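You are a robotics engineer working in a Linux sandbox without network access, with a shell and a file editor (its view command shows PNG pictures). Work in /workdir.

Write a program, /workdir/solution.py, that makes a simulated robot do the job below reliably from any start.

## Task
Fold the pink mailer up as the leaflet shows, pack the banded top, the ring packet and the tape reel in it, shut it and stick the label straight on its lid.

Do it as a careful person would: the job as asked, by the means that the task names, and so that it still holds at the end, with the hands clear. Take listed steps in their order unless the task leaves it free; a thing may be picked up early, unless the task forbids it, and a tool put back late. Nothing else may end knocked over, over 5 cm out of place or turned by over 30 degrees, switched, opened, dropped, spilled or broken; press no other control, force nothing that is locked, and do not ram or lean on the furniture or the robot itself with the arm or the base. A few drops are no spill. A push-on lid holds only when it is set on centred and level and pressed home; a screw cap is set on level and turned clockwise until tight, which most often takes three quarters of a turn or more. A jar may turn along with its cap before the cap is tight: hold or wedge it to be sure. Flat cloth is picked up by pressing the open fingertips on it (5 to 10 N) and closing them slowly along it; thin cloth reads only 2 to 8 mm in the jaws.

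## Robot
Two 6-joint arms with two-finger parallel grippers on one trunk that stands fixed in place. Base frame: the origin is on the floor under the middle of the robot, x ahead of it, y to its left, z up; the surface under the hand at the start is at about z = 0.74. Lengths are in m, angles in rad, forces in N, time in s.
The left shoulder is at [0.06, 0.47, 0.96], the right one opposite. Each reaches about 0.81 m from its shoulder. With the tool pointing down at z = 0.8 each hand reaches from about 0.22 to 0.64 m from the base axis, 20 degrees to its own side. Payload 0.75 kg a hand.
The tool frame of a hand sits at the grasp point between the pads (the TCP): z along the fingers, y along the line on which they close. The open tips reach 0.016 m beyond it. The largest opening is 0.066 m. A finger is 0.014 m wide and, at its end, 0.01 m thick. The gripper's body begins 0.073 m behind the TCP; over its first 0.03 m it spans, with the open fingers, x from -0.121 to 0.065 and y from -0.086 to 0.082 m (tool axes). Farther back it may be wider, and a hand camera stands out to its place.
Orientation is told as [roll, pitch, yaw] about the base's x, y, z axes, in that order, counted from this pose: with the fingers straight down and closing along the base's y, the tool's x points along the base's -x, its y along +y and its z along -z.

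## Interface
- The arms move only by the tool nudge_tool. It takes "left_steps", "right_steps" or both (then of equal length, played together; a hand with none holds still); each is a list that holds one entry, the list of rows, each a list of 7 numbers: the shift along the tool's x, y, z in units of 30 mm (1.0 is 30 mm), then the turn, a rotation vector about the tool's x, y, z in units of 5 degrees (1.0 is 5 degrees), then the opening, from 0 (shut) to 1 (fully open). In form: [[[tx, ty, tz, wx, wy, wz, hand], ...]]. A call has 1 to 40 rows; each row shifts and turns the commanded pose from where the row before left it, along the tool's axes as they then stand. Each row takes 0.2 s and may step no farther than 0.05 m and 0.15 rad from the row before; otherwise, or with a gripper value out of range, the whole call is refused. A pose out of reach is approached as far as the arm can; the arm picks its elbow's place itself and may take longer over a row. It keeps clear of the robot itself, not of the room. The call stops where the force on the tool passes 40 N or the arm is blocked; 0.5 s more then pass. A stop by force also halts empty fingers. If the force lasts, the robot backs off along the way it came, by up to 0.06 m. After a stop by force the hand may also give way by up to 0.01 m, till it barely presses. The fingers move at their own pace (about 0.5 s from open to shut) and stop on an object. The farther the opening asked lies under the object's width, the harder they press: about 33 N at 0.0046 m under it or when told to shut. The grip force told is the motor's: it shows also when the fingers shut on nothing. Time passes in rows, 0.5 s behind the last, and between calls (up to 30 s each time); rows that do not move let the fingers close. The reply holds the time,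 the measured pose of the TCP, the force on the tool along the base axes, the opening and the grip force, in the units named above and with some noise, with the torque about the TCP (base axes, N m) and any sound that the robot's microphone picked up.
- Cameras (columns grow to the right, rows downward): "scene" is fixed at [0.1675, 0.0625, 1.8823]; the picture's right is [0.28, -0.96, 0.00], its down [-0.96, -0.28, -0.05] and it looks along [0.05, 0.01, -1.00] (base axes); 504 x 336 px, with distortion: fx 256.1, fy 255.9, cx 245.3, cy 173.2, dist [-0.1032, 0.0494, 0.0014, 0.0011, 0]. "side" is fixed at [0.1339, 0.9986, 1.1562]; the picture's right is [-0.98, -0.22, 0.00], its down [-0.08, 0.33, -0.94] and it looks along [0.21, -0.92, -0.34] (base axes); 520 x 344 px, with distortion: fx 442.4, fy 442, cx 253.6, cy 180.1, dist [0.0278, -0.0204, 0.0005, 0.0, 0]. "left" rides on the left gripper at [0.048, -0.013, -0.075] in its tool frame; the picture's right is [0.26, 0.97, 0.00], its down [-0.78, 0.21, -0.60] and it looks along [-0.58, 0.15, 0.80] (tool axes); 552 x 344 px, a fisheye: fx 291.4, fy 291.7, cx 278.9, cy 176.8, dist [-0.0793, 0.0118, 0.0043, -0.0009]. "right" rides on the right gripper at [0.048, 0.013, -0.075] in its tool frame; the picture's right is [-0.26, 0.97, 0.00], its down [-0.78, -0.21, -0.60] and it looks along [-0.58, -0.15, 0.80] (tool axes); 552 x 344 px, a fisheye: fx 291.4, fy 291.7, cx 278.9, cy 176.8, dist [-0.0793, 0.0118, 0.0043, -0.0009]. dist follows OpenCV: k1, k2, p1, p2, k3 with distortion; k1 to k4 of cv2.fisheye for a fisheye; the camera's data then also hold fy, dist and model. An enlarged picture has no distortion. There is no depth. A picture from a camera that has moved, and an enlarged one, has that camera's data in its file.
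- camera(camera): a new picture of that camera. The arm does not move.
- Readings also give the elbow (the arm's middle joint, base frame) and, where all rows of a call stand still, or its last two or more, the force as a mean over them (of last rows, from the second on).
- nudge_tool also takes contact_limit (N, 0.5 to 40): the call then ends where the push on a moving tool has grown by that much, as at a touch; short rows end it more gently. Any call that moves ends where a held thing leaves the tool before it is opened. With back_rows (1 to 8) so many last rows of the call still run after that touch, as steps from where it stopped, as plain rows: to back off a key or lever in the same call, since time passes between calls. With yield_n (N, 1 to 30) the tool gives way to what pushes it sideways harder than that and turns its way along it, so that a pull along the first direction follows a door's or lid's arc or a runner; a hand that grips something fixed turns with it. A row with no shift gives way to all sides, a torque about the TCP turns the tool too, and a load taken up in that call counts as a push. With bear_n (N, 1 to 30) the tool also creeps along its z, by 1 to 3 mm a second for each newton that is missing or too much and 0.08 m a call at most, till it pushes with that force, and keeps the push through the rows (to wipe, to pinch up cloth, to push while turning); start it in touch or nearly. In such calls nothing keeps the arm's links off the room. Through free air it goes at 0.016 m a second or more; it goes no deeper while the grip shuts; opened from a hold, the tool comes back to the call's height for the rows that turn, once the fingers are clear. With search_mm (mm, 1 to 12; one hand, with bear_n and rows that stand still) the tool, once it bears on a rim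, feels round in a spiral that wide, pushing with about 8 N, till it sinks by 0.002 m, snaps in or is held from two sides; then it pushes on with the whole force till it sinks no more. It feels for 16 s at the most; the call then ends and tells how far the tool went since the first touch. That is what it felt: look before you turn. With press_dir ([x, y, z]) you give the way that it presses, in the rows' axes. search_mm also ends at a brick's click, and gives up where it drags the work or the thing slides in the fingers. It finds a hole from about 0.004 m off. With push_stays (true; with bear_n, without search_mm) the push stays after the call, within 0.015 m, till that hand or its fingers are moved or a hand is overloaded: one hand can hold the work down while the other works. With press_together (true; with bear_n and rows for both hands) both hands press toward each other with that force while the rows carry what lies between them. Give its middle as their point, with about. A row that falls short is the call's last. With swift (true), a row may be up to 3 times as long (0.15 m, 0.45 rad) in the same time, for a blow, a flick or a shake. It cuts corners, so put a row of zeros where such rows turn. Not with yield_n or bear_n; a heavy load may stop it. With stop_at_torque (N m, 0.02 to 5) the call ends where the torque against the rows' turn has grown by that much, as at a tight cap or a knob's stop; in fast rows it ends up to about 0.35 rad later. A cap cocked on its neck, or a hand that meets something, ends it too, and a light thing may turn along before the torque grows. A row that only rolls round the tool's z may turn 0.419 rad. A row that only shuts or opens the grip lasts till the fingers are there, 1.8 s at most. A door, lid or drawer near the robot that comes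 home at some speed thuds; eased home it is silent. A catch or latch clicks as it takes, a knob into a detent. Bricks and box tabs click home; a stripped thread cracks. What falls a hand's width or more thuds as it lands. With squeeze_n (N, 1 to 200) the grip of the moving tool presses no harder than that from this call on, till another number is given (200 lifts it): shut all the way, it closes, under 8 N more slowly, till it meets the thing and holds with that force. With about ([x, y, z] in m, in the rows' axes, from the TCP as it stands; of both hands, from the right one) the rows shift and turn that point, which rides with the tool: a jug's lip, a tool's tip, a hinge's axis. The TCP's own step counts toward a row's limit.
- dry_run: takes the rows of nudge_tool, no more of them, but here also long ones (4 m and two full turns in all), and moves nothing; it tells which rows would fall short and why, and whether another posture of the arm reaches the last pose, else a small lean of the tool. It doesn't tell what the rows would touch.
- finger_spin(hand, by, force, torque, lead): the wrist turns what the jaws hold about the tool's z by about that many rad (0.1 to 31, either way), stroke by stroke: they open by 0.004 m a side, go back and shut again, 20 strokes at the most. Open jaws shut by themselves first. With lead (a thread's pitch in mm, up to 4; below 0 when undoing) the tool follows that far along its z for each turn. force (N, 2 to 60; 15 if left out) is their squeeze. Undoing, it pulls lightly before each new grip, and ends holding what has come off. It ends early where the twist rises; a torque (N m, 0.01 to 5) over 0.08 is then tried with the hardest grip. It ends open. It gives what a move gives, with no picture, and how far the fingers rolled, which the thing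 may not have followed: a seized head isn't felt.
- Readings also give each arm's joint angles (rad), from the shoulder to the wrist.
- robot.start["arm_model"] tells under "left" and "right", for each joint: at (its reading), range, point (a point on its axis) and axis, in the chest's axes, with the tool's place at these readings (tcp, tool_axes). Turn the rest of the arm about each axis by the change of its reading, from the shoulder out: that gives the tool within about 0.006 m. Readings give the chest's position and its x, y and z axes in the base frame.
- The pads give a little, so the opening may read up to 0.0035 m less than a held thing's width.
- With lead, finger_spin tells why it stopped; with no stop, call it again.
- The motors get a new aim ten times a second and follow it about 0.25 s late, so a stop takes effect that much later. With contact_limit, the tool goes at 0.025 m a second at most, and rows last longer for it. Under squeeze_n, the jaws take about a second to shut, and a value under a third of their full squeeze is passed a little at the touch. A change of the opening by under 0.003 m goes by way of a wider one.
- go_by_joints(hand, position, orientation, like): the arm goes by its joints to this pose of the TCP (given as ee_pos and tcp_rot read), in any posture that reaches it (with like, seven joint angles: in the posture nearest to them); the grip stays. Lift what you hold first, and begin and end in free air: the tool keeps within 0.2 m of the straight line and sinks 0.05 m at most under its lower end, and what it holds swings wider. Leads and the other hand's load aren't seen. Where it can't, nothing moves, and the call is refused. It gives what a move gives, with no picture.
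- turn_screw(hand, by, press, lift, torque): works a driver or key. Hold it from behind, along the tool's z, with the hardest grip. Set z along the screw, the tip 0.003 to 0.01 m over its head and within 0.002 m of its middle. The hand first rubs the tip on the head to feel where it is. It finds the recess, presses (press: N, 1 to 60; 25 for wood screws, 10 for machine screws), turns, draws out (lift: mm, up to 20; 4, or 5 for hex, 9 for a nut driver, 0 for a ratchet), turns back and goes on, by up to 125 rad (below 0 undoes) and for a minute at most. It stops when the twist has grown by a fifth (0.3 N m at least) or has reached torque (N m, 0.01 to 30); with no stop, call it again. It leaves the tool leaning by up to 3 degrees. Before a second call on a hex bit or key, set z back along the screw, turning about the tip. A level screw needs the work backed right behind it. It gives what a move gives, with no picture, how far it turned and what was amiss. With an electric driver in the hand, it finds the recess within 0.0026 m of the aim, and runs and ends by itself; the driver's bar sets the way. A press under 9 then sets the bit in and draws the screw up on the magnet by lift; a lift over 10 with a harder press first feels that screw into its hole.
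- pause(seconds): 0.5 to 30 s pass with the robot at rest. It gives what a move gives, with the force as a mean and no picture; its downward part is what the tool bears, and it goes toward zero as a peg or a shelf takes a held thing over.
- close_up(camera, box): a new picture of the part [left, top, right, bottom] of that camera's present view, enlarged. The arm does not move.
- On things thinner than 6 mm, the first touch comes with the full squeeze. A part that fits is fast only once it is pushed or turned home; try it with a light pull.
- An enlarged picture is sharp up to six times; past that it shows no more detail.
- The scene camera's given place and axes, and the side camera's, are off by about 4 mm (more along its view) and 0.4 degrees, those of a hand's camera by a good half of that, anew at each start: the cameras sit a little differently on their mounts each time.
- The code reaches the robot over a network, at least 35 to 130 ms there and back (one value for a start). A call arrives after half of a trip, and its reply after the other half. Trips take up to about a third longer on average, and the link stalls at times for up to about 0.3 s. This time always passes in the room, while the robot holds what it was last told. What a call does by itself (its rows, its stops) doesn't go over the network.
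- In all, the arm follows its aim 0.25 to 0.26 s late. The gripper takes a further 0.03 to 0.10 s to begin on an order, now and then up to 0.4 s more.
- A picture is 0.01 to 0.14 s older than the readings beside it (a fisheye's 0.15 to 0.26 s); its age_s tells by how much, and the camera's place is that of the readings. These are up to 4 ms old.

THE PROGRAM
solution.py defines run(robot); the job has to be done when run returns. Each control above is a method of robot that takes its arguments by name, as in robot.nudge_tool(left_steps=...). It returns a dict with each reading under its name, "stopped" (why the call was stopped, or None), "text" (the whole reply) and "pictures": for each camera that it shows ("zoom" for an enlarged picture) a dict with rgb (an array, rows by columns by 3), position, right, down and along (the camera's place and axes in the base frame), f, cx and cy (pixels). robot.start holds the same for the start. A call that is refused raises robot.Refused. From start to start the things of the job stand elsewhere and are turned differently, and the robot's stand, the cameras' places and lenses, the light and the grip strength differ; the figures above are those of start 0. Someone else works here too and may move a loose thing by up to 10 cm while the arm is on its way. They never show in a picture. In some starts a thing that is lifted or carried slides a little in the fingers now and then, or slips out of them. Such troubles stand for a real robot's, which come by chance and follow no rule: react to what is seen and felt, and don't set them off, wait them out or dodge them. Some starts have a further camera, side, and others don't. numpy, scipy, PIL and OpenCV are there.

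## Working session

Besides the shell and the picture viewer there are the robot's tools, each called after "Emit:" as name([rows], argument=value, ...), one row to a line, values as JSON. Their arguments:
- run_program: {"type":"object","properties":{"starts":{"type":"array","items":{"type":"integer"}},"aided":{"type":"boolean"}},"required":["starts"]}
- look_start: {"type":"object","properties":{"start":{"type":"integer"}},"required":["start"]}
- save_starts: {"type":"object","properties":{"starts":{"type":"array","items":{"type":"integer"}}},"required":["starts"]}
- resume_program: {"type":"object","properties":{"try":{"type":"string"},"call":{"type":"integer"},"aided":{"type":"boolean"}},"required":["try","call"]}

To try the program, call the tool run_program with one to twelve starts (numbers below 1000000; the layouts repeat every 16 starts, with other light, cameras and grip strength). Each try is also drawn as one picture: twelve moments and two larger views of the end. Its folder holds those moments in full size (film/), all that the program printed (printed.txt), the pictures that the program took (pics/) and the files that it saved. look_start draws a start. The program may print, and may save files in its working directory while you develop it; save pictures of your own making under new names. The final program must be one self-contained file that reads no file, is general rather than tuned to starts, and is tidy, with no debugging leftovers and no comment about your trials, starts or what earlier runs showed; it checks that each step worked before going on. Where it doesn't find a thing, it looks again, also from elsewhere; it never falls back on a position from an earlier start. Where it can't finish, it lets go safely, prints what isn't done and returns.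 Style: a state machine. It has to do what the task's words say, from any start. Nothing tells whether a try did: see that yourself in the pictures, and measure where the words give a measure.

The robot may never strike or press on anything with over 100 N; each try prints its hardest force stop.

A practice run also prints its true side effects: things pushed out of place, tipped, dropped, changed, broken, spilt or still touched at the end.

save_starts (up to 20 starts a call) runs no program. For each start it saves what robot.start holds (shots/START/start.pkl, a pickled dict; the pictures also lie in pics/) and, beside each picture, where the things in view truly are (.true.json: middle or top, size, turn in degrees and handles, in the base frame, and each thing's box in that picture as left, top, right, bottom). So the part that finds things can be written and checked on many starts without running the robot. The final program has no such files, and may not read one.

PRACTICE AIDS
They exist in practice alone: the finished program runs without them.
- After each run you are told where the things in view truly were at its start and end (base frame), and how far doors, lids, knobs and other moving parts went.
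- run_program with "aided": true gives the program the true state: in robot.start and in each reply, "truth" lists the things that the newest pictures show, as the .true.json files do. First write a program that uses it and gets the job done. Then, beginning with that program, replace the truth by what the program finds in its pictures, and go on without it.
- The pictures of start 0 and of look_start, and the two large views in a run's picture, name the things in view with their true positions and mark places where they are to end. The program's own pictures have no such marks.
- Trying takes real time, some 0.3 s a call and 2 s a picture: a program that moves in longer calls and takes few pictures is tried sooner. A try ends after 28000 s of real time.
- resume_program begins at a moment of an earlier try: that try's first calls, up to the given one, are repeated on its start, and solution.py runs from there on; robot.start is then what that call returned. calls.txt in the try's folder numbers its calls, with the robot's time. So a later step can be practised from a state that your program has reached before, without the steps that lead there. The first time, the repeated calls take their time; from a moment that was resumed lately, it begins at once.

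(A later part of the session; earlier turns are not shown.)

```bash
cd /workdir && paste <(cut -d' ' -f1,2,4 runs/102_start72/calls.txt) <(cut -d' ' -f2 runs/106_start72/calls.txt) | awk '{d=$2-$4; if ((d-p>0.25)||(p-d>0.25)) print $0, d; p=d}' | head -20; sed -n '1,30p' runs/102_start72/notes.txt | cut -c1-200; cat src/a_base.py | sed -n 1,260p
```

```text
67 107.7 nudge_tool	107.2 0.5
115 215.1 nudge_tool	214.0 1.1
124 260.4 nudge_tool	258.6 1.8
125 262.4 nudge_tool	259.7 2.7
210 502.3 nudge_tool	494.8 7.5
229 539.9 nudge_tool	531.8 8.1
261 607.7 nudge_tool	598.8 8.9
273 631.3 nudge_tool	621.9 9.4
339 744.1 nudge_tool	734.1 10
360 787.3 nudge_tool	776.3 11
364 803.8 nudge_tool	793.2 10.6
404 891.4 go_by_joints	 891.4
406 894.0 go_by_joints	 894
407 895.1 nudge_tool	 895.1
409 898.3 go_by_joints	 898.3
410 900.9 go_by_joints	 900.9
411 903.2 nudge_tool	 903.2
412 904.2 nudge_tool	 904.2
413 906.0 go_by_joints	 906
414 908.0 nudge_tool	 908
== [0] t0 survey
  calibrated 12 [0.301 0.01  0.475]
== [44] t66 make_room
  least_x 0.320 feeder -0.286 line 0.000
== [49] t78 square_up
  [51] look (0,0,0) 0.98  ||  | box(-4,-1,1) y-0.2 t0
  [56] look (8,-5,1) 0.97  ||  | box(-3,-2,2) y-0.0 t0
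  [61] look (-1,0,2) 0.97  ||  | box(-3,-2,2) y0.4 t0
== [61] t99 lift_walls
  [64] look (0,0,0) 0.98  ||  | box(-3,-2,2) y0.4 t0
  [71] look (0,1,0) 0.98  ||  | box(-3,-2,1) y0.4 t0
  [108] look (5,5,1) 0.97 B30 || B28 F16 LI18 LT3 | box(-4,-2,1) y-0.5 t0
== [108] t194 fold_back
  [109] look (0,0,0) 0.98 B30 || B28 F16 LI18 LT3 | box(-4,-2,1) y-0.5 t0
  [112] look (-2,1,0) 0.94 B26 || B26 F17 LI18 | box(-3,-2,2) y0.1 t0
  [117] STOP swing_fork<overfold_back stopped in row 4 (right hand): the held thing left the tool; the commanded pose is now the measured one
  [121] look (-1,-2,-1) 0.97 B80 || B79 F17 LI18 | box(-3,-2,2) y0.2 t0
  [124] STOP swing_fork<overfold_back stopped in row 17 (right hand): the held thing left the tool; the commanded pose is now the measured one
  [130] look (-5,-2,-2) 0.88 B87 || B86 F17 LBE-9 LI18 | box(-3,-3,2) y-0.2 t0
== [130] t293 fold_front
  [131] look (0,0,0) 0.89 B87 || B86 F17 LBE-9 LI18 | box(-3,-3,2) y-0.2 t0
  [134] look (0,0,0) 0.93 B85 || B84 F17 LBE-9 LI17 | box(-3,-3,2) y-0.3 t0
  [142] look (3,0,1) 0.95 B84 F74 || B83 F84 LBE-9 LI17 | box(-3,-3,1) y-0.3 t0
== [142] t335 fold_ears right
  [143] look (0,0,0) 0.95 B84 F74 || B83 F84 LBE-9 LI17 | box(-3,-2,1) y-0.3 t0
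== [155] t378 fold_ears left
  [160] look (0,1,0) 0.96 B73 F67 || LI17 RW-4 | box(-3,-2,1) y-0.2 t0
  [166] look (1,1,0) 0.95 B73 F67 || B72 F68 RBE89 RFE95 RW-4 | box(-3,-2,1) y0.4 t0
== [178] t437 erect_walls left flap 84
  [180] look (0,1,0) 0.97 B69 F68 || B69 F68 RBE88 RFE95 RW-4 | box(-3,-2,2) y0.2 t0
"""Fold a roll-end mailer, pack three goods in it, shut it and label it."""
import re
from collections import Counter
from contextlib import suppress

import cv2
import numpy as np
from scipy.ndimage import map_coordinates
from scipy.optimize import least_squares
from scipy.spatial.transform import Rotation

MM = 0.001
TABLE = 0.74
HANDS = ("left", "right")
SIGN = {"left": -1, "right": 1}
EX, EY, EZ = np.eye(3)
DOWN = np.diag([-1.0, 1.0, -1.0])


class Trouble(Exception):
    """A step that could not be done."""


class Refusal(Trouble):
    """A move that the robot refused or cannot make."""


def require(condition, complaint):
    if not condition:
        raise Trouble(complaint)


def other(hand):
    return "left" if hand == "right" else "right"


def vec(*x):
    return np.array(x, float)


def unit(v):
    v = np.asarray(v, float)
    return v / (np.linalg.norm(v, axis=-1, keepdims=True) + 1e-12)


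def turn(v):
    return Rotation.from_rotvec(v).as_matrix()


def turn_of(R):
    return Rotation.from_matrix(R).as_rotvec()


def rot_y(a):
    c, s = np.cos(a), np.sin(a)
    return np.array([[c, 0, s], [0, 1, 0], [-s, 0, c]])


def rot_z(a):
    c, s = np.cos(a), np.sin(a)
    return np.array([[c, -s, 0], [s, c, 0], [0, 0, 1]])


def wrap(a, period=2 * np.pi):
    return (a + period / 2) % period - period / 2


def ramp(x, zero, one):
    return np.clip((x - zero) / (one - zero), 0, 1)


def corners(low, high, z):
    return np.array([(x, y, z) for x in (low[0], high[0]) for y in (low[1], high[1])], float)


def cuboid(low, high):
    return np.r_[corners(low, high, low[2]), corners(low, high, high[2])]


def sind(a):
    return np.sin(np.radians(a))


def cosd(a):
    return np.cos(np.radians(a))


# ---------------------------------------------------------------- arms

class Arm:
    """Kinematics of one arm, with its joints' offsets, sag and friction. Poses are those of the fingertips."""

    UPPER = vec(0.05955, 0, 0.3)
    FOREARM, TO_TCP, TO_TIP = 0.3, 0.1997, 0.2157
    LOW = vec(-3.05, -1.81, 0.04, -3.05, -1.83, -3.05)
    HIGH = vec(3.05, 1.22, 3.10, 3.05, 2.19, 3.05)
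    STIFFNESS = vec(80, 265, 340, 30, 90, 30)
    PLAY = vec(2.5, 0, 0, 3, 3.5, 3.3) * 1e-3
    # The gripper's rail, camera and bracket, then its fingers and the wrist, as boxes in the tool's axes (mm).
    PARTS = np.array([((-30, -86, -117), (30, 86, -89)), ((35, -30, -115), (66, 30, -88)),
                      ((-121, -25, -160), (-35, 25, -113)), ((-20, -55, -90), (20, 55, -10)),
                      ((-45, -45, -260), (45, 45, -113))])

    def __init__(self, hand, start):
        self.hand, self.side = hand, SIGN[hand]
        self.shoulder = np.array(start["chest position"]) + vec(0.06, -0.47 * self.side, 0)
        self.mirror = vec(self.side, 1, 1, self.side, 1, self.side)
        self.offset = np.zeros(6)
        self.mount = np.zeros(6)
        self.lag = np.array([[0, 3.7, 3.3, 12, 7, 0], [0, 0.7, -0.2, 12, 7, 0]]) * 1e-3
        self.lag_samples = np.ones((2, 6))
        self.bias = np.zeros(6)
        self.lean = np.zeros(6)
        self.travel = np.zeros(6)
        self.force = np.zeros(3)
        self.grip = 1.0
        self.read(start)
        self.aim = self.q.copy()
        self.command = self.q.copy()

    def read(self, reply):
        self.reading = np.delete(reply[self.hand + "_joint angles"], 2)
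        self.width = reply[self.hand + "_width"]
        self.load = np.array(reply[self.hand + "_force"])

    @property
    def q(self):
        return self.reading + self.offset

    def chain(self, q, length=TO_TIP):
        q = q * self.mirror
        R0 = rot_z(q[0])
        R1 = R0 @ rot_y(q[1])
        elbow = self.shoulder + R1 @ self.UPPER
        R2 = R1 @ rot_y(q[2])
        wrist = elbow + R2[:, 2] * self.FOREARM
        R3 = R2 @ rot_z(q[3])
        R = R3 @ rot_y(q[4]) @ rot_z(q[5])
        points = np.array([self.shoulder, self.shoulder, elbow, wrist, wrist, wrist])
        axes = np.array([EZ, R0[:, 1], R0[:, 1], R2[:, 2], R3[:, 1], R[:, 2]]) * self.mirror[:, None]
        return wrist + R[:, 2] * length, R, points, axes

    def pose(self, q=None):
        return self.chain(self.q if q is None else q)[:2]

    def solve(self, p, R, near):
        """Joint angles for a pose, in the posture nearest to `near`; None if there are none."""
        w = p - R[:, 2] * self.TO_TIP - self.shoulder
        upper, d = np.linalg.norm(self.UPPER), np.linalg.norm(w)
        if not 0.1 < d < upper + self.FOREARM - 1e-4:
            return None
        crook = np.arctan2(self.UPPER[0], self.UPPER[2])
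        bend = np.arccos((d * d - upper ** 2 - self.FOREARM ** 2) / (2 * upper * self.FOREARM))
        lift = np.arctan2(self.FOREARM * np.sin(bend), upper + self.FOREARM * np.cos(bend))
        q0, q1, q2 = np.arctan2(w[1], w[0]), np.arctan2(np.hypot(w[0], w[1]), w[2]) - lift - crook, bend + crook
        W = (rot_z(q0) @ rot_y(q1 + q2)).T @ R
        q3, q4, q5 = np.arctan2(W[1, 2], W[0, 2]), np.arccos(np.clip(W[2, 2], -1, 1)), np.arctan2(W[2, 1], -W[2, 0])
        both = [vec(q0, q1, q2, q3, q4, q5) * self.mirror,
                vec(q0, q1, q2, wrap(q3 + np.pi), -q4, wrap(q5 + np.pi)) * self.mirror]
        q = min(both, key=lambda x: np.abs(x - near).sum())
        return q if (q > self.LOW).all() and (q < self.HIGH).all() else None

    def reach(self, p, R, near):
        q = self.solve(p, R, near)
        if q is None:
            raise Refusal("the %s hand cannot reach a pose it needs" % self.hand)
        return q

    def hulls(self):
        """Sets of points, each of which encloses a part of the arm."""
        p, R, joints, _ = self.chain(self.q)
        thick = cuboid([-0.04] * 3, [0.04] * 3)
        return [p + cuboid(*part) * MM @ R.T for part in self.PARTS] + [np.r_[joints[2] + thick, joints[3] + thick]]

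    def weight(self, q):
        """The torques that gravity puts on the joints."""
        p, R, points, axes = self.chain(q)
        masses = ((0.8, (points[1] + points[2]) / 2, 1), (0.7, (points[2] + 2 * points[3]) / 3, 2),
                  (0.3, points[3], 3), (0.9, p - 0.126 * R[:, 2] - 0.01 * R[:, 0], 5))
        torque = np.zeros(6)
        for mass, centre, last in masses:
            torque[:last + 1] += (np.cross(centre - points, -9.81 * mass * EZ) * axes).sum(1)[:last + 1]
        return torque

    def trail(self, q, lean):
        """How far the joints rest from their command, having last moved in the directions `lean`."""
        return self.weight(q) * (self.lag[0] * (1 - lean) + self.lag[1] * (1 + lean)) / 2 - self.PLAY * lean

    def learn(self):
        """Refine the shoulder's and the elbow's friction from a move that has just ended in free air."""
        for j in (1, 2):
            if abs(self.travel[j]) > 0.015:
                k = int(self.travel[j] > 0)
                self.lag_samples[k, j] += 1
                seen = (self.reading[j] - self.command[j]) / self.weight(self.q)[j]
                self.lag[k, j] += (seen - self.lag[k, j]) / min(self.lag_samples[k, j], 8)

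    def halted(self):
        """After a stop the arm is left where it stands, pushing on nothing."""
        self.command, self.aim = self.reading - self.trail(self.q, 0), self.q
        self.force, self.lean, self.bias = np.zeros(3), np.zeros(6), np.zeros(6)

    def row_to(self, q, grip, force):
        """The row that brings the joints to q and pushes with `force`, with sag and friction allowed for."""
        step = q - self.aim
        self.lean = np.clip(self.lean + step / 0.002, -1, 1)
        self.travel = np.where(self.travel * step < 0, 0, self.travel) + step
        p, _, points, axes = self.chain(q)
        push = (np.cross(p - points, force) * axes).sum(1) / self.STIFFNESS
        command = q - self.offset - self.trail(q, self.lean) - self.bias + push
        p0, R0 = self.chain(self.command, self.TO_TCP)[:2]
        p1, R1 = self.chain(command, self.TO_TCP)[:2]
        self.aim, self.command, self.grip, self.force = q, command, grip, force
        return [*(R0.T @ (p1 - p0) / 0.03), *(np.degrees(turn_of(R0.T @ R1)) / 5), float(grip)]


# ---------------------------------------------------------------- pictures

class View:
    """A picture with the place of its camera."""

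    def __init__(self, picture):
        self.data = {k: v for k, v in picture.items() if k != "rgb"}
        self.rgb = picture["rgb"]
        u, _, vt = np.linalg.svd(np.array([picture["right"], picture["down"], picture["along"]]).T)
        self.R, self.t = u @ vt, np.array(picture["position"])
        self.told = self.R, self.t
        smooth = cv2.GaussianBlur(self.rgb.astype(np.float32), (0, 0), 0.7)
        self.light = smooth.mean(2)
        self.pink = (smooth[..., 0] - smooth[..., 1]) / (self.light + 20)
        self.dark = 0.47 * np.percentile(self.light, 88)
        bright = self.light > self.dark
        excess = self.pink - np.percentile(self.pink[self.light > 1.6 * self.dark], 20)
        pink = excess > np.interp(self.light / self.dark, [0.9, 1.2, 1.7], [0.25, 0.16, 0.085])
        self.evidence = np.where(pink, 1.0, -1.0 * bright).astype(np.float32)
        self.blocked = np.zeros_like(self.evidence)

    def project(self, P, R=None, t=None):
        X = (np.asarray(P) - (self.t if t is None else t)) @ (self.R if R is None else R)
        d, k = self.data, self.data.get("dist")
        if d.get("model") == "fisheye":
            r = np.hypot(X[..., 0], X[..., 1]) + 1e-12
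            a = np.minimum(np.arctan2(r, X[..., 2]), 1.4)
            s = a * (1 + k[0] * a ** 2 + k[1] * a ** 4 + k[2] * a ** 6 + k[3] * a ** 8) / r
            x, y = X[..., 0] * s, X[..., 1] * s
        else:
            z = np.maximum(X[..., 2], 1e-3)
            x, y = X[..., 0] / z, X[..., 1] / z
            if d.get("model") == "radial":
                r2 = x * x + y * y
                s = 1 + k[0] * r2 + k[1] * r2 ** 2 + k[4] * r2 ** 3
                x, y = (x * s + 2 * k[2] * x * y + k[3] * (r2 + 2 * x * x),
                        y * s + k[2] * (r2 + 2 * y * y) + 2 * k[3] * x * y)
        return np.stack([d["f"] * x + d["cx"], d.get("fy", d["f"]) * y + d["cy"]], -1)

    def hide(self, hulls):
        """Disregard what is not pink within the outlines of these sets of points."""
        mask = np.zeros(self.light.shape, np.uint8)
        for points in hulls:
            cv2.fillConvexPoly(mask, cv2.convexHull(np.clip(self.project(points), -9000, 9000).astype(np.int32)), 1)
```

```bash
cd /workdir && grep -n "^32[4-9] \|^33[0-6] " runs/102_start80/trace.txt | cut -c1-220; sed -n '325,334p' runs/102_start80/calls.txt; grep -A22 "== .*pack 2" runs/102_start80/notes.txt | head -50 | cut -c1-200; echo; grep "^44[4-9] \|^45[0-6] " runs/102_start74/trace.txt | cut -c1-220; sed -n '445,454p' runs/102_start74/calls.txt; cat ex3.py
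```

```text
256:325 t695 pick<lay_in: L(-334,-119,41) e(0,2,1) F(0,2,4) w63 | F91 LBE89 LFE90 LI85 LO90 LT94 | box(-5,5,1) y0.2 t0 top(-7,10,11) y-90 t0 packet(-6,10,28) y-2 t0 reel(-340,-119,17) y-98 t0 label(366,-79,75) y-91 t0
257:326 t696 pick<lay_in: L(-334,-122,39) e(0,-1,-1) F(1,1,3) w63 | F91 LBE89 LFE90 LI85 LO90 LT94 | box(-5,5,1) y0.2 t0 top(-7,10,11) y-90 t0 packet(-6,10,28) y-2 t0 reel(-340,-119,17) y-98 t0 label(366,-79,75) y-91 t0
258:327 t697 pick<lay_in: L(-334,-121,39) e(0,-1,-1) F(1,1,3) w63 | F91 LBE89 LFE90 LI85 LO90 LT94 | box(-5,5,1) y0.2 t0 top(-7,10,11) y-90 t0 packet(-6,10,28) y-2 t0 reel(-340,-119,17) y-98 t0 label(366,-79,75) y-91 t0
259:329 t698 pick<lay_in: L(-334,-121,35) e(0,0,23) F(1,2,4) w63 | F91 LBE89 LFE90 LI85 LO90 LT94 | box(-5,5,1) y0.2 t0 top(-7,10,11) y-90 t0 packet(-6,10,28) y-2 t0 reel(-340,-119,17) y-98 t0 label(366,-79,75) y-91 t0
260:333 t700 withdraw<let_go: L(-335,-123,57) e(-1,-2,22) F(0,0,-7) w66 | F91 LBE89 LFE90 LI85 LO90 LT94 | box(-5,5,1) y0.2 t0 
261:334 t702 withdraw<let_go: L(-336,-121,147) e(-1,-1,22) F(0,0,-4) w66 | F91 LBE89 LFE90 LI85 LO90 LT94 | box(-5,5,1) y0.2 t0 
262:335 t704 withdraw<let_go: L(-336,-121,199) e(-1,0,23) F(0,1,-4) w66 | F91 LBE89 LFE90 LI85 LO90 LT94 | box(-5,5,1) y0.2 t0 
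263:336 t707 >park<let_go:  | LBE89 LFE90 LI85 LO90 LT94 | box(-5,5,1) y0.2 t0 
325 695.2 s nudge_tool
326 696.0 s nudge_tool
327 696.9 s nudge_tool
328 697.0 s camera
329 698.1 s nudge_tool
330 698.2 s close_up
331 698.3 s camera
332 698.4 s close_up
333 700.0 s nudge_tool
334 702.5 s nudge_tool
== [318] t684 pack 2
  [320] look (2,-3,0) 0.98 B85 || LBE89 LFE90 LI85 LO90 LT94 | box(-5,5,1) y0.2 t0
  find tape reel left [0.249 0.364 0.   ] [0.251, 0.37, 0.757]
  find tape reel left [0.249 0.366 0.   ] [0.251, 0.37, 0.757]
  [329] TROUBLE Trouble('the fingers did not get round the tape reel') pick:538<lay_in:564<pack:195
      L(-334,-121,35) e(0,0,23) F(1,2,4) w63 | F91 LBE89 LFE90 LI85 LO90 LT94 | box(-5,5,1) y0.2 t0
== [336] t707 pack 2
  [337] look (0,0,0) 0.97 B85 || LBE89 LFE90 LI85 LO90 LT94 | box(-4,5,1) y0.2 t0
  find tape reel left [0.249 0.364 0.   ] [0.251, 0.37, 0.757]
  find tape reel left [0.249 0.366 0.   ] [0.251, 0.37, 0.757]
  [345] TROUBLE Trouble('the fingers did not get round the tape reel') pick:538<lay_in:564<pack:195
      L(-334,-121,34) e(0,0,22) F(1,2,4) w63 | F91 LBE89 LFE90 LI85 LO90 LT94 | box(-4,5,1) y0.2 t0
== [351] t726 pack 2
  [352] look (0,0,0) 0.97 B85 || LBE89 LFE90 LI85 LO90 LT94 | box(-5,5,1) y0.2 t0
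  find tape reel left [0.249 0.365 0.   ] [0.251, 0.37, 0.757]
  find tape reel left [0.249 0.366 0.   ] [0.251, 0.37, 0.757]
  [360] TROUBLE Trouble('the fingers did not get round the tape reel') pick:538<lay_in:564<pack:195
      L(-335,-121,36) e(0,0,24) F(0,-1,3) w63 | F91 LBE89 LFE90 LI85 LO90 LT94 | box(-5,5,1) y0.2 t0
== [366] t746 pack 2
  [367] look (0,0,0) 0.97 B85 || LBE89 LFE90 LI85 LO90 LT94 | box(-4,5,1) y0.2 t0
  find tape reel left [0.249 0.365 0.   ] [0.251, 0.37, 0.757]
  find tape reel left [0.249 0.366 0.   ] [0.251, 0.37, 0.757]
  [375] TROUBLE Trouble('the fingers did not get round the tape reel') pick:538<lay_in:564<pack:195
      L(-335,-119,34) e(0,1,22) F(0,1,4) w63 | F91 LBE89 LFE90 LI85 LO90 LT94 | box(-4,5,1) y0.2 t0
END undone: ['pack the tape reel', 'shut the lid', 'stick the label on'] t766 LBE89 LFE90 LI85 LO90 LT94 | box(-4,5,1) y0.2 t0
    label-lid (371,-147,-46) yaw 0.0 tilt 0 [0.814, 0.816]

444 t918 >peel<stick_label: R(425,-129,120) e(51,-4,-43) F(-1,2,2) w66 | LO90 LT94 RBE89 RFE89 RI85 RW89 RO90 RT94 | box(-2,4,1) y-0.2 t0 top(-3,11,11) y-88 t0 packet(0,14,28) y-179 t0 reel(-1,14,44) y-116 t0 label(356,-
445 t919 peel<stick_label: R(408,-124,79) e(1,2,0) F(1,1,4) w20 | LO90 LT94 RBE89 RFE89 RI85 RW89 RO90 RT94 | box(-2,4,1) y-0.2 t0 top(-3,11,11) y-88 t0 packet(0,14,28) y-179 t0 reel(-1,14,44) y-116 t0 label(356,-80,75) 
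446 t920 peel<stick_label: R(408,-124,79) e(1,1,0) F(0,1,2) w20 | LO90 LT94 RBE89 RFE89 RI85 RW89 RO90 RT94 | box(-2,4,1) y-0.2 t0 top(-3,11,11) y-88 t0 packet(0,14,28) y-179 t0 reel(-1,14,44) y-116 t0 label(356,-80,75) 
447 t921 peel<stick_label: R(408,-124,79) e(1,2,0) F(2,1,2) w20 | LO90 LT94 RBE89 RFE89 RI85 RW89 RO90 RT94 | box(-2,4,1) y-0.2 t0 top(-3,11,11) y-88 t0 packet(0,14,28) y-179 t0 reel(-1,14,44) y-116 t0 label(356,-80,75) 
448 t921 peel<stick_label: R(407,-124,79) e(0,1,0) F(2,2,2) w20 | LO90 LT94 RBE89 RFE89 RI85 RW89 RO90 RT94 | box(-2,4,1) y-0.2 t0 top(-3,11,11) y-88 t0 packet(0,14,28) y-179 t0 reel(-1,14,44) y-116 t0 label(356,-80,75) 
449 t922 peel<stick_label: R(406,-124,79) e(34,-8,-81) F(2,1,0) w20 | LO90 LT94 RBE89 RFE89 RI85 RW89 RO90 RT94 | box(-2,4,1) y-0.2 t0 top(-3,11,11) y-88 t0 packet(0,14,28) y-179 t0 reel(-1,14,44) y-116 t0 label(356,-80,
450 t924 lay_label<stick_label: R(374,-115,77) e(341,-83,-29) F(-1,2,-3) w0 | F89 LT94 RBE89 RFE89 RI85 RW89 RO90 RT94 | box(-2,4,1) y-0.2 t0 top(-3,11,11) y-88 t0 packet(0,14,28) y-179 t0 reel(-1,14,44) y-116 t0 label(3
454 t927 put_back<let_go: R(375,-117,97) e(3,-1,0) F(0,-2,4) w0 | F89 LT94 RBE89 RFE89 RI85 RW89 RO90 RT94 | box(-2,4,1) y-0.2 t0 
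455 t928 withdraw<let_go: R(377,-117,95) e(2,-1,-1) F(-1,1,2) w13 | F89 LT94 RBE89 RFE89 RI85 RW89 RO90 RT94 | box(-2,4,1) y-0.2 t0 
456 t930 withdraw<let_go: R(454,-122,140) e(1,-2,-2) F(0,1,-6) w13 | LBE89 LFE90 LI85 LW91 LO90 LT94 RFE89 RT94 | box(-2,4,1) y-0.2 t0 
445 919.1 s nudge_tool
446 919.9 s nudge_tool
447 920.6 s nudge_tool
448 921.4 s nudge_tool
449 922.2 s nudge_tool
450 923.5 s nudge_tool
451 923.6 s close_up
452 923.7 s camera
453 923.7 s close_up
454 926.6 s nudge_tool
from dev import *
def main(robot):
    job,_=begin(robot); G.notes=None; b=job.body; job.place=Place(0.368,0.032,0); job.folds={'back':85,'front':90,'left outer':90,'right outer':90,'left top':90,'right top':90,'left inner':90,'right inner':90}
    job.park('right'); job.park('left')
    try:
        name='tape reel'; spot=job.search_good(name)
        arm=job.arms['left']; beside = job.way("left", vec(200, -40, 145), pad_tool(0, 0, -12, 90), speed=0.1)
        posture = arm.reach(beside.p, beside.R, CAMERA_AHEAD)
        print([(round(np.degrees(y)),q) for y,q in job.grasp_turns(name,spot,posture)[:3]])
        job.pick(name,spot,posture)
    except Trouble as t: print('T',t)
    print(arm.q,arm.pose())
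    job.let_go()
    try: job.peel(job.search_label())
    except Trouble as t: print('T',t)
    print(job.arms['right'].pose(),b.error('right'))
```

```bash
cd /workdir && sed -n 260,485p src/a_base.py; cat src/a_goods.py
```

```text
            cv2.fillConvexPoly(mask, cv2.convexHull(np.clip(self.project(points), -9000, 9000).astype(np.int32)), 1)
        hidden = (mask > 0) & (self.evidence < 1)
        self.evidence[hidden], self.blocked = 0, hidden.astype(np.float32)

    def inside(self, q, margin=2):
        h, w = self.light.shape
        return (q[..., 0] > margin) & (q[..., 0] < w - 1 - margin) & (q[..., 1] > margin) & (q[..., 1] < h - 1 - margin)

    @staticmethod
    def sample(image, q):
        return map_coordinates(image, [q[..., 1], q[..., 0]], order=1, mode="nearest")

    def pink_edges(self, q, normal, reach):
        """For each pixel q: how far along its normal the pink ends, and whether it does."""
        s, k = np.arange(-reach - 2.5, reach + 2.51, 0.5), 5
        xy = q[:, None] + normal[:, None] * s[None, :, None]
        pink, light = self.sample(self.pink, xy), self.sample(self.light, xy)
        ends = np.maximum(*(self.sample(self.evidence, xy + gap * normal[:, None]) for gap in (2, 5))) < 0.5
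        beyond = (light > 0.9 * self.dark) & (self.sample(self.blocked, xy) < 0.5) & ends
        drop = (pink[:, :-2 * k] - pink[:, 2 * k:]) * beyond[:, 2 * k:] * (light[:, :-2 * k] > 0.75 * self.dark)
        first, rows = np.argmax(drop - 0.0005 * np.abs(s[k:-k]), 1), np.arange(len(q))
        step = (pink * (light + 20))[rows[:, None], first[:, None] + np.arange(2 * k + 1)]
        share = np.clip((step - step[:, -1:]) / (step[:, :1] - step[:, -1:] + 1e-6), 0, 1).sum(1)
        return s[first] + 0.5 * (share - 0.5), self.inside(xy).all(1) & (drop[rows, first] > 0.075)

    def match_outline(self, P, N, reach):
        """Which points P of a flat outline with normals N show as an edge, with the edge's pixels and normals."""
        q = self.project(P)
        along = self.project(P + np.cross(N, EZ) * MM) - q
        normal = unit(np.stack([along[:, 1], -along[:, 0]], 1))
        normal *= np.sign((normal * (self.project(P + N * MM) - q)).sum(1))[:, None]
        shift, seen = self.pink_edges(q, normal, reach)
        seen &= (P - self.t) @ self.R[:, 2] > 0.03
        return seen, (q + normal * shift[:, None])[seen], normal[seen]


# ---------------------------------------------------------------- the flat blank
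# The mailer's frame: u to its right, v to its back, w up, in mm from the middle of the floor's underside.

CARD = 2.7
BLANK_HALF = [
    [(0, -110.6), (5.6, -112.2), (9.5, -115.8), (11, -121.3), (80, -121.3)],
    [(81, -119.4), (99.2, -118.1), (124, -103.8), (124, -55.8), (120, -51.5)],
    [(125, -50.4), (156.3, -50.4)], [(157, -46.3), (232.8, -43), (232.8, -11)],
    [(232.8, 11), (232.8, 43), (157, 46.3)], [(156.3, 50.4), (125, 50.4)],
    [(120, 52), (124, 56.5), (124, 104), (99.4, 118.5), (82, 119.6)],
    [(76, 125), (82, 125.7), (93, 129.3), (103.4, 134.7), (113.8, 142), (125, 152.4), (135.2, 164.2), (135.2, 187),
     (73, 210)],
    [(67, 219), (67, 262), (65.3, 269.8), (60.5, 277), (53.5, 281.6), (45.5, 283.3), (0, 283.3)]]


def blank_outline(step=4):
    P, N = [], []
    for line in BLANK_HALF:
        for a, b in zip(np.array(line), np.array(line[1:])):
            n, d = max(1, int(np.linalg.norm(b - a) / step)), unit(b - a)
            for t in (np.arange(n) + 0.5) / n:
                u, v = a + (b - a) * t
                P += [(u, v, CARD), (-u, v, CARD)]
                N += [(d[1], -d[0], 0), (-d[1], -d[0], 0)]
    return np.array(P), np.array(N)


class Place:
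    """Where the mailer stands: the middle of its floor, and its turn from square to the robot."""

    def __init__(self, x, y, yaw):
        self.x = vec(x, y, yaw)
        self.origin, self.R = vec(x, y, TABLE), rot_z(yaw - np.pi / 2)

    def at(self, P):
        return np.asarray(P, float) * MM @ self.R.T + self.origin

    def local(self, P):
        return (np.asarray(P) - self.origin) @ self.R / MM


# ---------------------------------------------------------------- the mailer as hinged panels

def panel_table():
    """name: (parent, a point of the crease, the way out from it, outline), all as they lie in the flat blank."""
    def both(half):
        return half + [(-u, v) for u, v in half[::-1] if u]

    ear = [(80, 51.7), (120, 51.7), (124, 56), (124, 104), (99.3, 118.3), (80, 119.6)]
    table = {
        "floor": (None, None, None, both([(83.2, -49), (83.2, 49)])),
        "front": ("floor", (0, -49), (0, -1), both(BLANK_HALF[0] + [(80, -49)])),
        "back": ("floor", (0, 49), (0, 1), both([(80, 49), (80, 122.2)])),
        "lid": ("back", (0, 122.2), (0, 1), both([(72.5, 122.2), (72.5, 217.3)])),
        "tuck": ("lid", (0, 217.3), (0, 1), both([(67, 217.3)] + BLANK_HALF[-1][1:-1]))}
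    for side, s in SIGN.items():
        for name, parent, u, outline in (
                ("front ear", "front", 80, [(u, -v) for u, v in ear[::-1]]),
                ("back ear", "back", 80, ear),
                ("wing", "lid", 72.5, [(72.5, 125)] + BLANK_HALF[-2][1:-1] + [(72.5, 210.2)]),
                ("outer", "floor", 83.2, [(83.2, -50.4), (156.2, -50.4), (156.2, 50.4), (83.2, 50.4)]),
                ("top", side + " outer", 156.2, [(156.2, -46.3), (163, -46.3), (163, 46.3), (156.2, 46.3)]),
                ("inner", side + " top", 163, [(163, -46.3), (232.8, -43), (232.8, 43), (163, 46.3)])):
            table[side + " " + name] = (parent, (s * u, 0), (s, 0), [(s * u, v) for u, v in outline[::s]])
    return table


PANELS = panel_table()


def panel_frames(folds):
    """For each panel, the turn and shift that take it from the flat blank to where these folds (degrees) put it."""
    frames = {"floor": (np.eye(3), np.zeros(3))}
    for name, (parent, crease, out, _) in PANELS.items():
        if parent:
            R0, t0 = frames[parent]
            R, c = turn(vec(out[1], -out[0], 0) * np.radians(folds.get(name, 0))), vec(*crease, CARD / 2)
            frames[name] = R0 @ R, R0 @ (c - R @ c) + t0
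    return frames


def panel_rims(step=5):
    """Points round each panel's outline, the directions along it, and the panels they belong to."""
    points, along, owner = [], [], []
    for i, (_, _, _, outline) in enumerate(PANELS.values()):
        corners = np.array(outline, float)
        for a, b in zip(corners, np.roll(corners, -1, 0)):
            n = int(np.ceil(np.linalg.norm(b - a) / step))
            points += [a + (b - a) * t for t in np.arange(n) / n]
            along += [(b - a) / n] * n
            owner += [i] * n
    return np.array(points), np.array(along), np.array(owner)


RIM, RIM_STEP, RIM_OWNER = panel_rims()


def rim_points(place, folds, eye, shift=0.0):
    """The rims of the faces that the mailer turns toward an eye, in the base frame."""
    frames = panel_frames(folds)
    R, t = (np.array([frames[name][k] for name in PANELS]) for k in (0, 1))
    upper = ((place.local(eye) - t) * R[:, :, 2]).sum(1) > CARD / 2
    flat = np.c_[RIM + shift * RIM_STEP, CARD * upper[RIM_OWNER]]
    return place.at(np.einsum("nij,nj->ni", R[RIM_OWNER], flat) + t[RIM_OWNER])


def silhouette(view, place, folds):
    q = np.round(np.clip(view.project(rim_points(place, folds, view.t)), -2000, 2000) * 16).astype(np.int32)
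    mask = np.zeros(view.light.shape, np.uint8)
    for i in range(len(PANELS)):
        cv2.fillPoly(mask, [q[RIM_OWNER == i]], 1, shift=4)
    return mask


def likeness(view, place, folds):
    """How much pink the mailer's silhouette covers, less the bright background that it covers."""
    return float(view.evidence[silhouette(view, place, folds) > 0].sum())


def boundary(view, place, folds):
    """The pixels of the rim points, their outward normals, and which of them lie on the silhouette's edge."""
    mask, P = silhouette(view, place, folds).astype(np.float32), rim_points(place, folds, view.t, 0.5)
    q = view.project(P)
    along = view.project(rim_points(place, folds, view.t, 0.7)) - q
    normal = unit(np.c_[along[:, 1], -along[:, 0]])
    ahead, behind = (view.sample(mask, q + s * 3 * normal) for s in (1, -1))
    return q, normal * np.sign(behind - ahead)[:, None], (np.abs(behind - ahead) > 0.9) & view.inside(q)


def agreement(view, place, folds):
    """The share of the silhouette's edge, of what is not hidden, that has pink inside it and none outside."""
    q, normal, edge = boundary(view, place, folds)
    step = 5 * MM * view.data["f"] / np.linalg.norm(view.t - place.origin)
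    inner, outer = (np.round(view.sample(view.evidence, q[edge] + s * step * normal[edge])) for s in (-1, 1))
    good, bad = (inner > 0) & (outer < 0), (inner < 0) | (outer > 0)
    return good.sum() / (good.sum() + bad.sum() + 5)


def find_mailer(view, place, folds):
    """The place, within 0.15 m and 45 degrees of a given one, where the mailer's silhouette covers the pink best."""
    evidence = cv2.resize(view.evidence, None, fx=0.5, fy=0.5, interpolation=cv2.INTER_AREA)
    middle = place.at((0, 0, 40))
    pixels = (view.project(middle + 0.01 * np.array([EX, EY])) - view.project(middle)) / 0.01 / 2
    reach = int(0.15 * np.linalg.norm(pixels[0]))
    evidence = cv2.copyMakeBorder(evidence, *[reach] * 4, cv2.BORDER_CONSTANT, value=0)
    best = (-np.inf,)
    for yaw in place.x[2] + np.radians(np.arange(-45, 46, 3)):
        mask = silhouette(view, Place(*place.x[:2], yaw), folds).astype(np.float32)
        score = cv2.matchTemplate(evidence, cv2.resize(mask, None, fx=0.5, fy=0.5, interpolation=cv2.INTER_AREA), cv2.TM_CCORR)
        _, top, _, at = cv2.minMaxLoc(score)
        best = max(best, (top, *(place.x[:2] + np.linalg.solve(pixels.T, vec(*at) - reach)), yaw))
    return Place(*best[1:])


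def fit_mailer(view, place, folds, loose, reaches):
    """Fit the place and the folds named in `loose`, each within its span, to the pink edges in a view.
    Gives both, and how uncertain each loose fold is."""
    def model(x):
        return Place(*x[:3]), {**folds, **dict(zip(loose, x[3:]))}

    x = guess = np.r_[place.x, [folds[name] for name in loose]]
    prior = np.r_[0.01, 0.01, 0.08, [20] * len(loose)]
    bounds = np.array([(-np.inf, np.inf)] * 3 + [(low - 1, high + 1) for low, high in loose.values()]).T
    for reach in reaches:
        q, normal, edge = boundary(view, *model(x))
        shift, seen = view.pink_edges(q, normal, reach)
        seen &= edge
        found, normal = (q + normal * shift[:, None])[seen], normal[seen]

        def misfit(y):
            return np.r_[((view.project(rim_points(*model(y), view.t, 0.5)[seen]) - found) * normal).sum(1),
                         (y - guess) / prior * 0.5]

        fit = least_squares(misfit, x, bounds=bounds, loss="cauchy", f_scale=max(reach / 5, 0.7), x_scale=prior, max_nfev=12)
        x = fit.x
    doubt = np.sqrt(np.diag(np.linalg.inv(fit.jac.T @ fit.jac + np.diag(0.01 / prior ** 2))))
    return *model(x), dict(zip(loose, doubt[3:]))


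def measure_mailer(view, place, folds, spans):
    """The mailer's place near a given one, its folds with those in `spans` measured where they show, and how well it fits."""
    fitted = dict(folds)
    trust = 350 * (view.data["f"] * MM / np.linalg.norm(view.t - place.origin)) ** 2
    for reaches in ((20, 10, 5), (6, 4, 3)):
        for name, (low, high) in spans.items():
            believed = np.clip(fitted.get(name, 0), low, high)
            fitted[name] = max([believed, *np.arange(low, high + 1, 3)],
                               key=lambda a: likeness(view, place, {**fitted, name: a}) + trust * (a == believed))
        place, fitted, doubt = fit_mailer(view, place, fitted, spans, reaches)
    return place, {**folds, **{name: fitted[name] for name in spans if doubt[name] < 5}}, agreement(view, place, fitted)


# ---------------------------------------------------------------- the goods and the label

BOARD = 0.009
GOODS = {"banded top": (115, 50, 17), "ring packet": (58, 42, 16), "tape reel": (50, 50, 16)}


class Plan:
    """A picture laid flat at some height, as lightness, redness and blueness relative to the table's."""

    def __init__(self, view, low, high, z, cell):
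        self.xs, self.ys = (np.arange(a, b, cell) for a, b in zip(low, high))
        self.cell = cell / MM
        points = np.stack(np.meshgrid(self.xs, self.ys, [z], indexing="ij"), -1)[:, :, 0]
        q = view.project(points)
        self.seen = view.inside(q) & ((points - view.t) @ view.R[:, 2] > 0.02)
        r, g, b = np.log(cv2.GaussianBlur(view.rgb.astype(np.float32), (0, 0), 0.9) + 4).transpose(2, 0, 1)
        channels = (r + g + b) / 3, r - g, b - g
        table = (view.light > 0.6 * np.percentile(view.light, 90)) & (np.abs(r - g - 0.04) < 0.12)
        self.light, self.red, self.blue = (view.sample(c - np.median(c[table]), q) for c in channels)

    def response(self, evidence, pattern):
        return cv2.filter2D((evidence * self.seen).astype(np.float32), -1, pattern.astype(np.float32),
                            borderType=cv2.BORDER_CONSTANT)

    def grid(self, reach, yaw=0.0):
        """The cells of a pattern in mm, along and across a direction."""
        steps = np.arange(-int(reach / self.cell), int(reach / self.cell) + 1) * self.cell
        x, y = np.meshgrid(steps, steps, indexing="ij")
        return x * np.cos(yaw) + y * np.sin(yaw), y * np.cos(yaw) - x * np.sin(yaw)

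    def peak(self, score):
        i, j = np.unravel_index(score.argmax(), score.shape)
        return float(score[i, j]), self.xs[i], self.ys[j]

    def rectangle(self, evidence, length, width, gap=0):
        """The best (score, x, y, yaw) for a rectangle of evidence with none round it nor in a gap across its middle."""
        def attempt(yaw):
            along, across = np.abs(self.grid(np.hypot(length, width) / 2 + 10, yaw))
            out = np.maximum(along - length / 2, across - width / 2)
            inside = ramp(-np.maximum(out, gap / 2 - along if gap else out), -self.cell / 2, self.cell / 2)
            return *self.peak(self.response(evidence, (inside - (1 - inside) * (out < 8)) / inside.sum())), yaw

        best = max(attempt(yaw) for yaw in np.radians(np.arange(0, 180, 8)))
        return max(attempt(best[3] + step) for step in np.radians(np.arange(-5, 5.1, 1)))

    def disc(self, evidence, diameter):
        """The best (score, x, y, 0) for a disc of evidence that is lighter than what is round it."""
        x, y = self.grid(diameter / 2 + 6)
        radius = np.hypot(x, y) + 1e-6
        rim, inside = ramp(np.abs(radius - diameter / 2), 2.5, 1), radius < diameter / 2 - 2
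        slope = np.gradient(cv2.GaussianBlur(self.light, (0, 0), 1.2 / self.cell), self.cell)
        steep = np.hypot(*slope) + 0.01
        edge = -sum(self.response(s / steep, rim * d / radius / rim.sum()) for s, d in zip(slope, (x, y)))
        return *self.peak(edge * self.response(evidence, inside / inside.sum())), 0.0


def find_good(view, name, low, high, z, cell=0.002):
    """Where one of the goods lies between two corners, and its turn; None if it does not show."""
    plan, (length, width, _) = Plan(view, low, high, z, cell), GOODS[name]
    if name == "banded top":
        gold = ramp(plan.blue, -0.09, -0.16) * ramp(plan.red, 0.24, 0.18) * ramp(plan.red, -0.12, -0.05)
        found = plan.rectangle(gold * ramp(plan.light, -1.2, -0.9), length, width, gap=42)
    elif name == "ring packet":
        found = plan.rectangle(ramp(plan.blue, 0.01, 0.05) * ramp(plan.red, -0.08, -0.18), length, width)
    else:
        shadow = 0.35 * (view.camera in HANDS)
        white = ramp(plan.light + shadow, -0.4, -0.2) * ramp(np.abs(plan.red), 0.14, 0.09) * ramp(plan.blue, -0.12, -0.07)
        found = plan.disc(white, width)
    return vec(*found[1:]) if found[0] > 0.35 else None


def on_board(view, point):
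    """Whether the green board shows at a point."""
    plan = Plan(view, point - 0.008, point + 0.008, TABLE + BOARD, MM)
    return (plan.red[plan.seen] < -0.18).sum() > 0.15 * plan.seen.sum()


def board_edge(plan):
    """The least y at which the green board shows."""
    green = cv2.erode(((plan.red < -0.18) & (plan.blue < 0) & plan.seen).astype(np.uint8), np.ones((3, 3), np.uint8))
    columns = np.flatnonzero(green[plan.xs < 0.5].sum(0) > 2)
    return plan.ys[columns[0] - 1] if len(columns) else np.inf


def footprint(name, spot):
    half = vec(*GOODS[name][:2]) * MM / 2
    return corners(-half, half, 0) @ rot_z(spot[2]).T + vec(*spot[:2], 0)


def free_spot(plan, name, spot, others, least_y):
    """The level, empty place nearest to a thing at which it lies beyond `least_y` and there is room for the fingers."""
    radius = np.hypot(*GOODS[name][:2]) * MM / 2
    disc = np.hypot(*plan.grid(radius / MM + 8)) < radius / MM + 8
    green = plan.response(plan.red < -0.18, disc / disc.sum())
    bare = plan.response((np.abs(plan.red) < 0.1) & (np.abs(plan.blue) < 0.1), disc / disc.sum())
    x, y = np.meshgrid(plan.xs, plan.ys, indexing="ij")
    cost = np.hypot(x - spot[0], y - spot[1]) + 3 * (1 - np.maximum(green, bare))
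    for other, at in others.items():
        cost += 5 * np.maximum(0, radius + np.hypot(*GOODS[other][:2]) * MM / 2 + 0.02 - np.hypot(x - at[0], y - at[1]))
    cost[(y < least_y + radius) | (y > 0.58) | (x < 0.28) | (x > 0.5)] = np.inf
    i, j = np.unravel_index(cost.argmin(), cost.shape)
    return vec(x[i, j], y[i, j], TABLE + 0.003 + BOARD * (green[i, j] > 0.1))


FEEDER_TOP = TABLE + 0.075
LABEL_PINCH = (17, -35)
LABEL_DROOP = np.radians(2)


def find_label(view, low, high, cell=0.002, yaws=np.arange(-42, 43, 6)):
    """The place of the label on its dark feeder, with v along it toward its top line; None if it does not show."""
    plan = Plan(view, low, high, FEEDER_TOP, cell)
    light = np.clip(plan.light, -1.2, -0.05)

    def attempt(yaw):
        v, u = plan.grid(95, yaw)
        label = ramp(np.maximum(np.abs(u) - 30, np.abs(v) - 42.5), plan.cell / 2, -plan.cell / 2)
        top = (np.abs(u) < 52) & (v > -10) & (v < 68)
        weight, pattern = top / top.sum(), (label - label[top].mean()) / label[top].std()
        spread = np.sqrt(np.abs(plan.response(light ** 2, weight) - plan.response(light, weight) ** 2) + 0.08 ** 2)
        return *plan.peak(plan.response(light, weight * pattern) / spread), yaw

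    best = max(attempt(yaw) for yaw in np.radians(yaws))
    best = max(attempt(best[3] + step) for step in np.radians(np.arange(-4, 4.1, 1)))
    return Place(*best[1:]) if best[0] > 0.75 else None


def label_outline():
    t = np.linspace(-0.9, 0.9, 25)
    sides = [(np.c_[30 * s + 0 * t, 42.5 * t], (s, 0)) for s in (1, -1)] + [(np.c_[30 * t, 42.5 * s + 0 * t], (0, s)) for s in (1, -1)]
    return np.concatenate([P for P, _ in sides]), np.concatenate([np.tile([*N, 0], (len(t), 1)) for _, N in sides])


def fit_label(view, place, centre, slope):
    """The label over the pink lid, near `centre` in the mailer's frame and rising by `slope` along u and v.
    Gives how far it is off along u and v (mm) and its turn, or None if it does not show."""
    P, N = label_outline()
    P = np.c_[P / np.sqrt(1 + slope ** 2), P / np.sqrt(1 + slope ** 2) @ slope]

    def outline(x):
        return place.at(P @ rot_z(x[2]).T + centre + [x[0], x[1], 0])

    x = np.zeros(3)
    for reach in (24, 12, 6, 4):
        seen, edge, normal = view.match_outline(outline(x), -N @ (place.R @ rot_z(x[2])).T, reach)
        if seen.sum() < 30:
            return None
        fit = least_squares(lambda y: np.r_[((view.project(outline(y)[seen]) - edge) * normal).sum(1), y * [0.05, 0.05, 2]],
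                            x, loss="cauchy", f_scale=reach / 6, x_scale=[1, 1, 0.02])
        x = fit.x
    return x if (np.abs(fit.fun[:-3]) < 1.5).sum() > 35 else None
```

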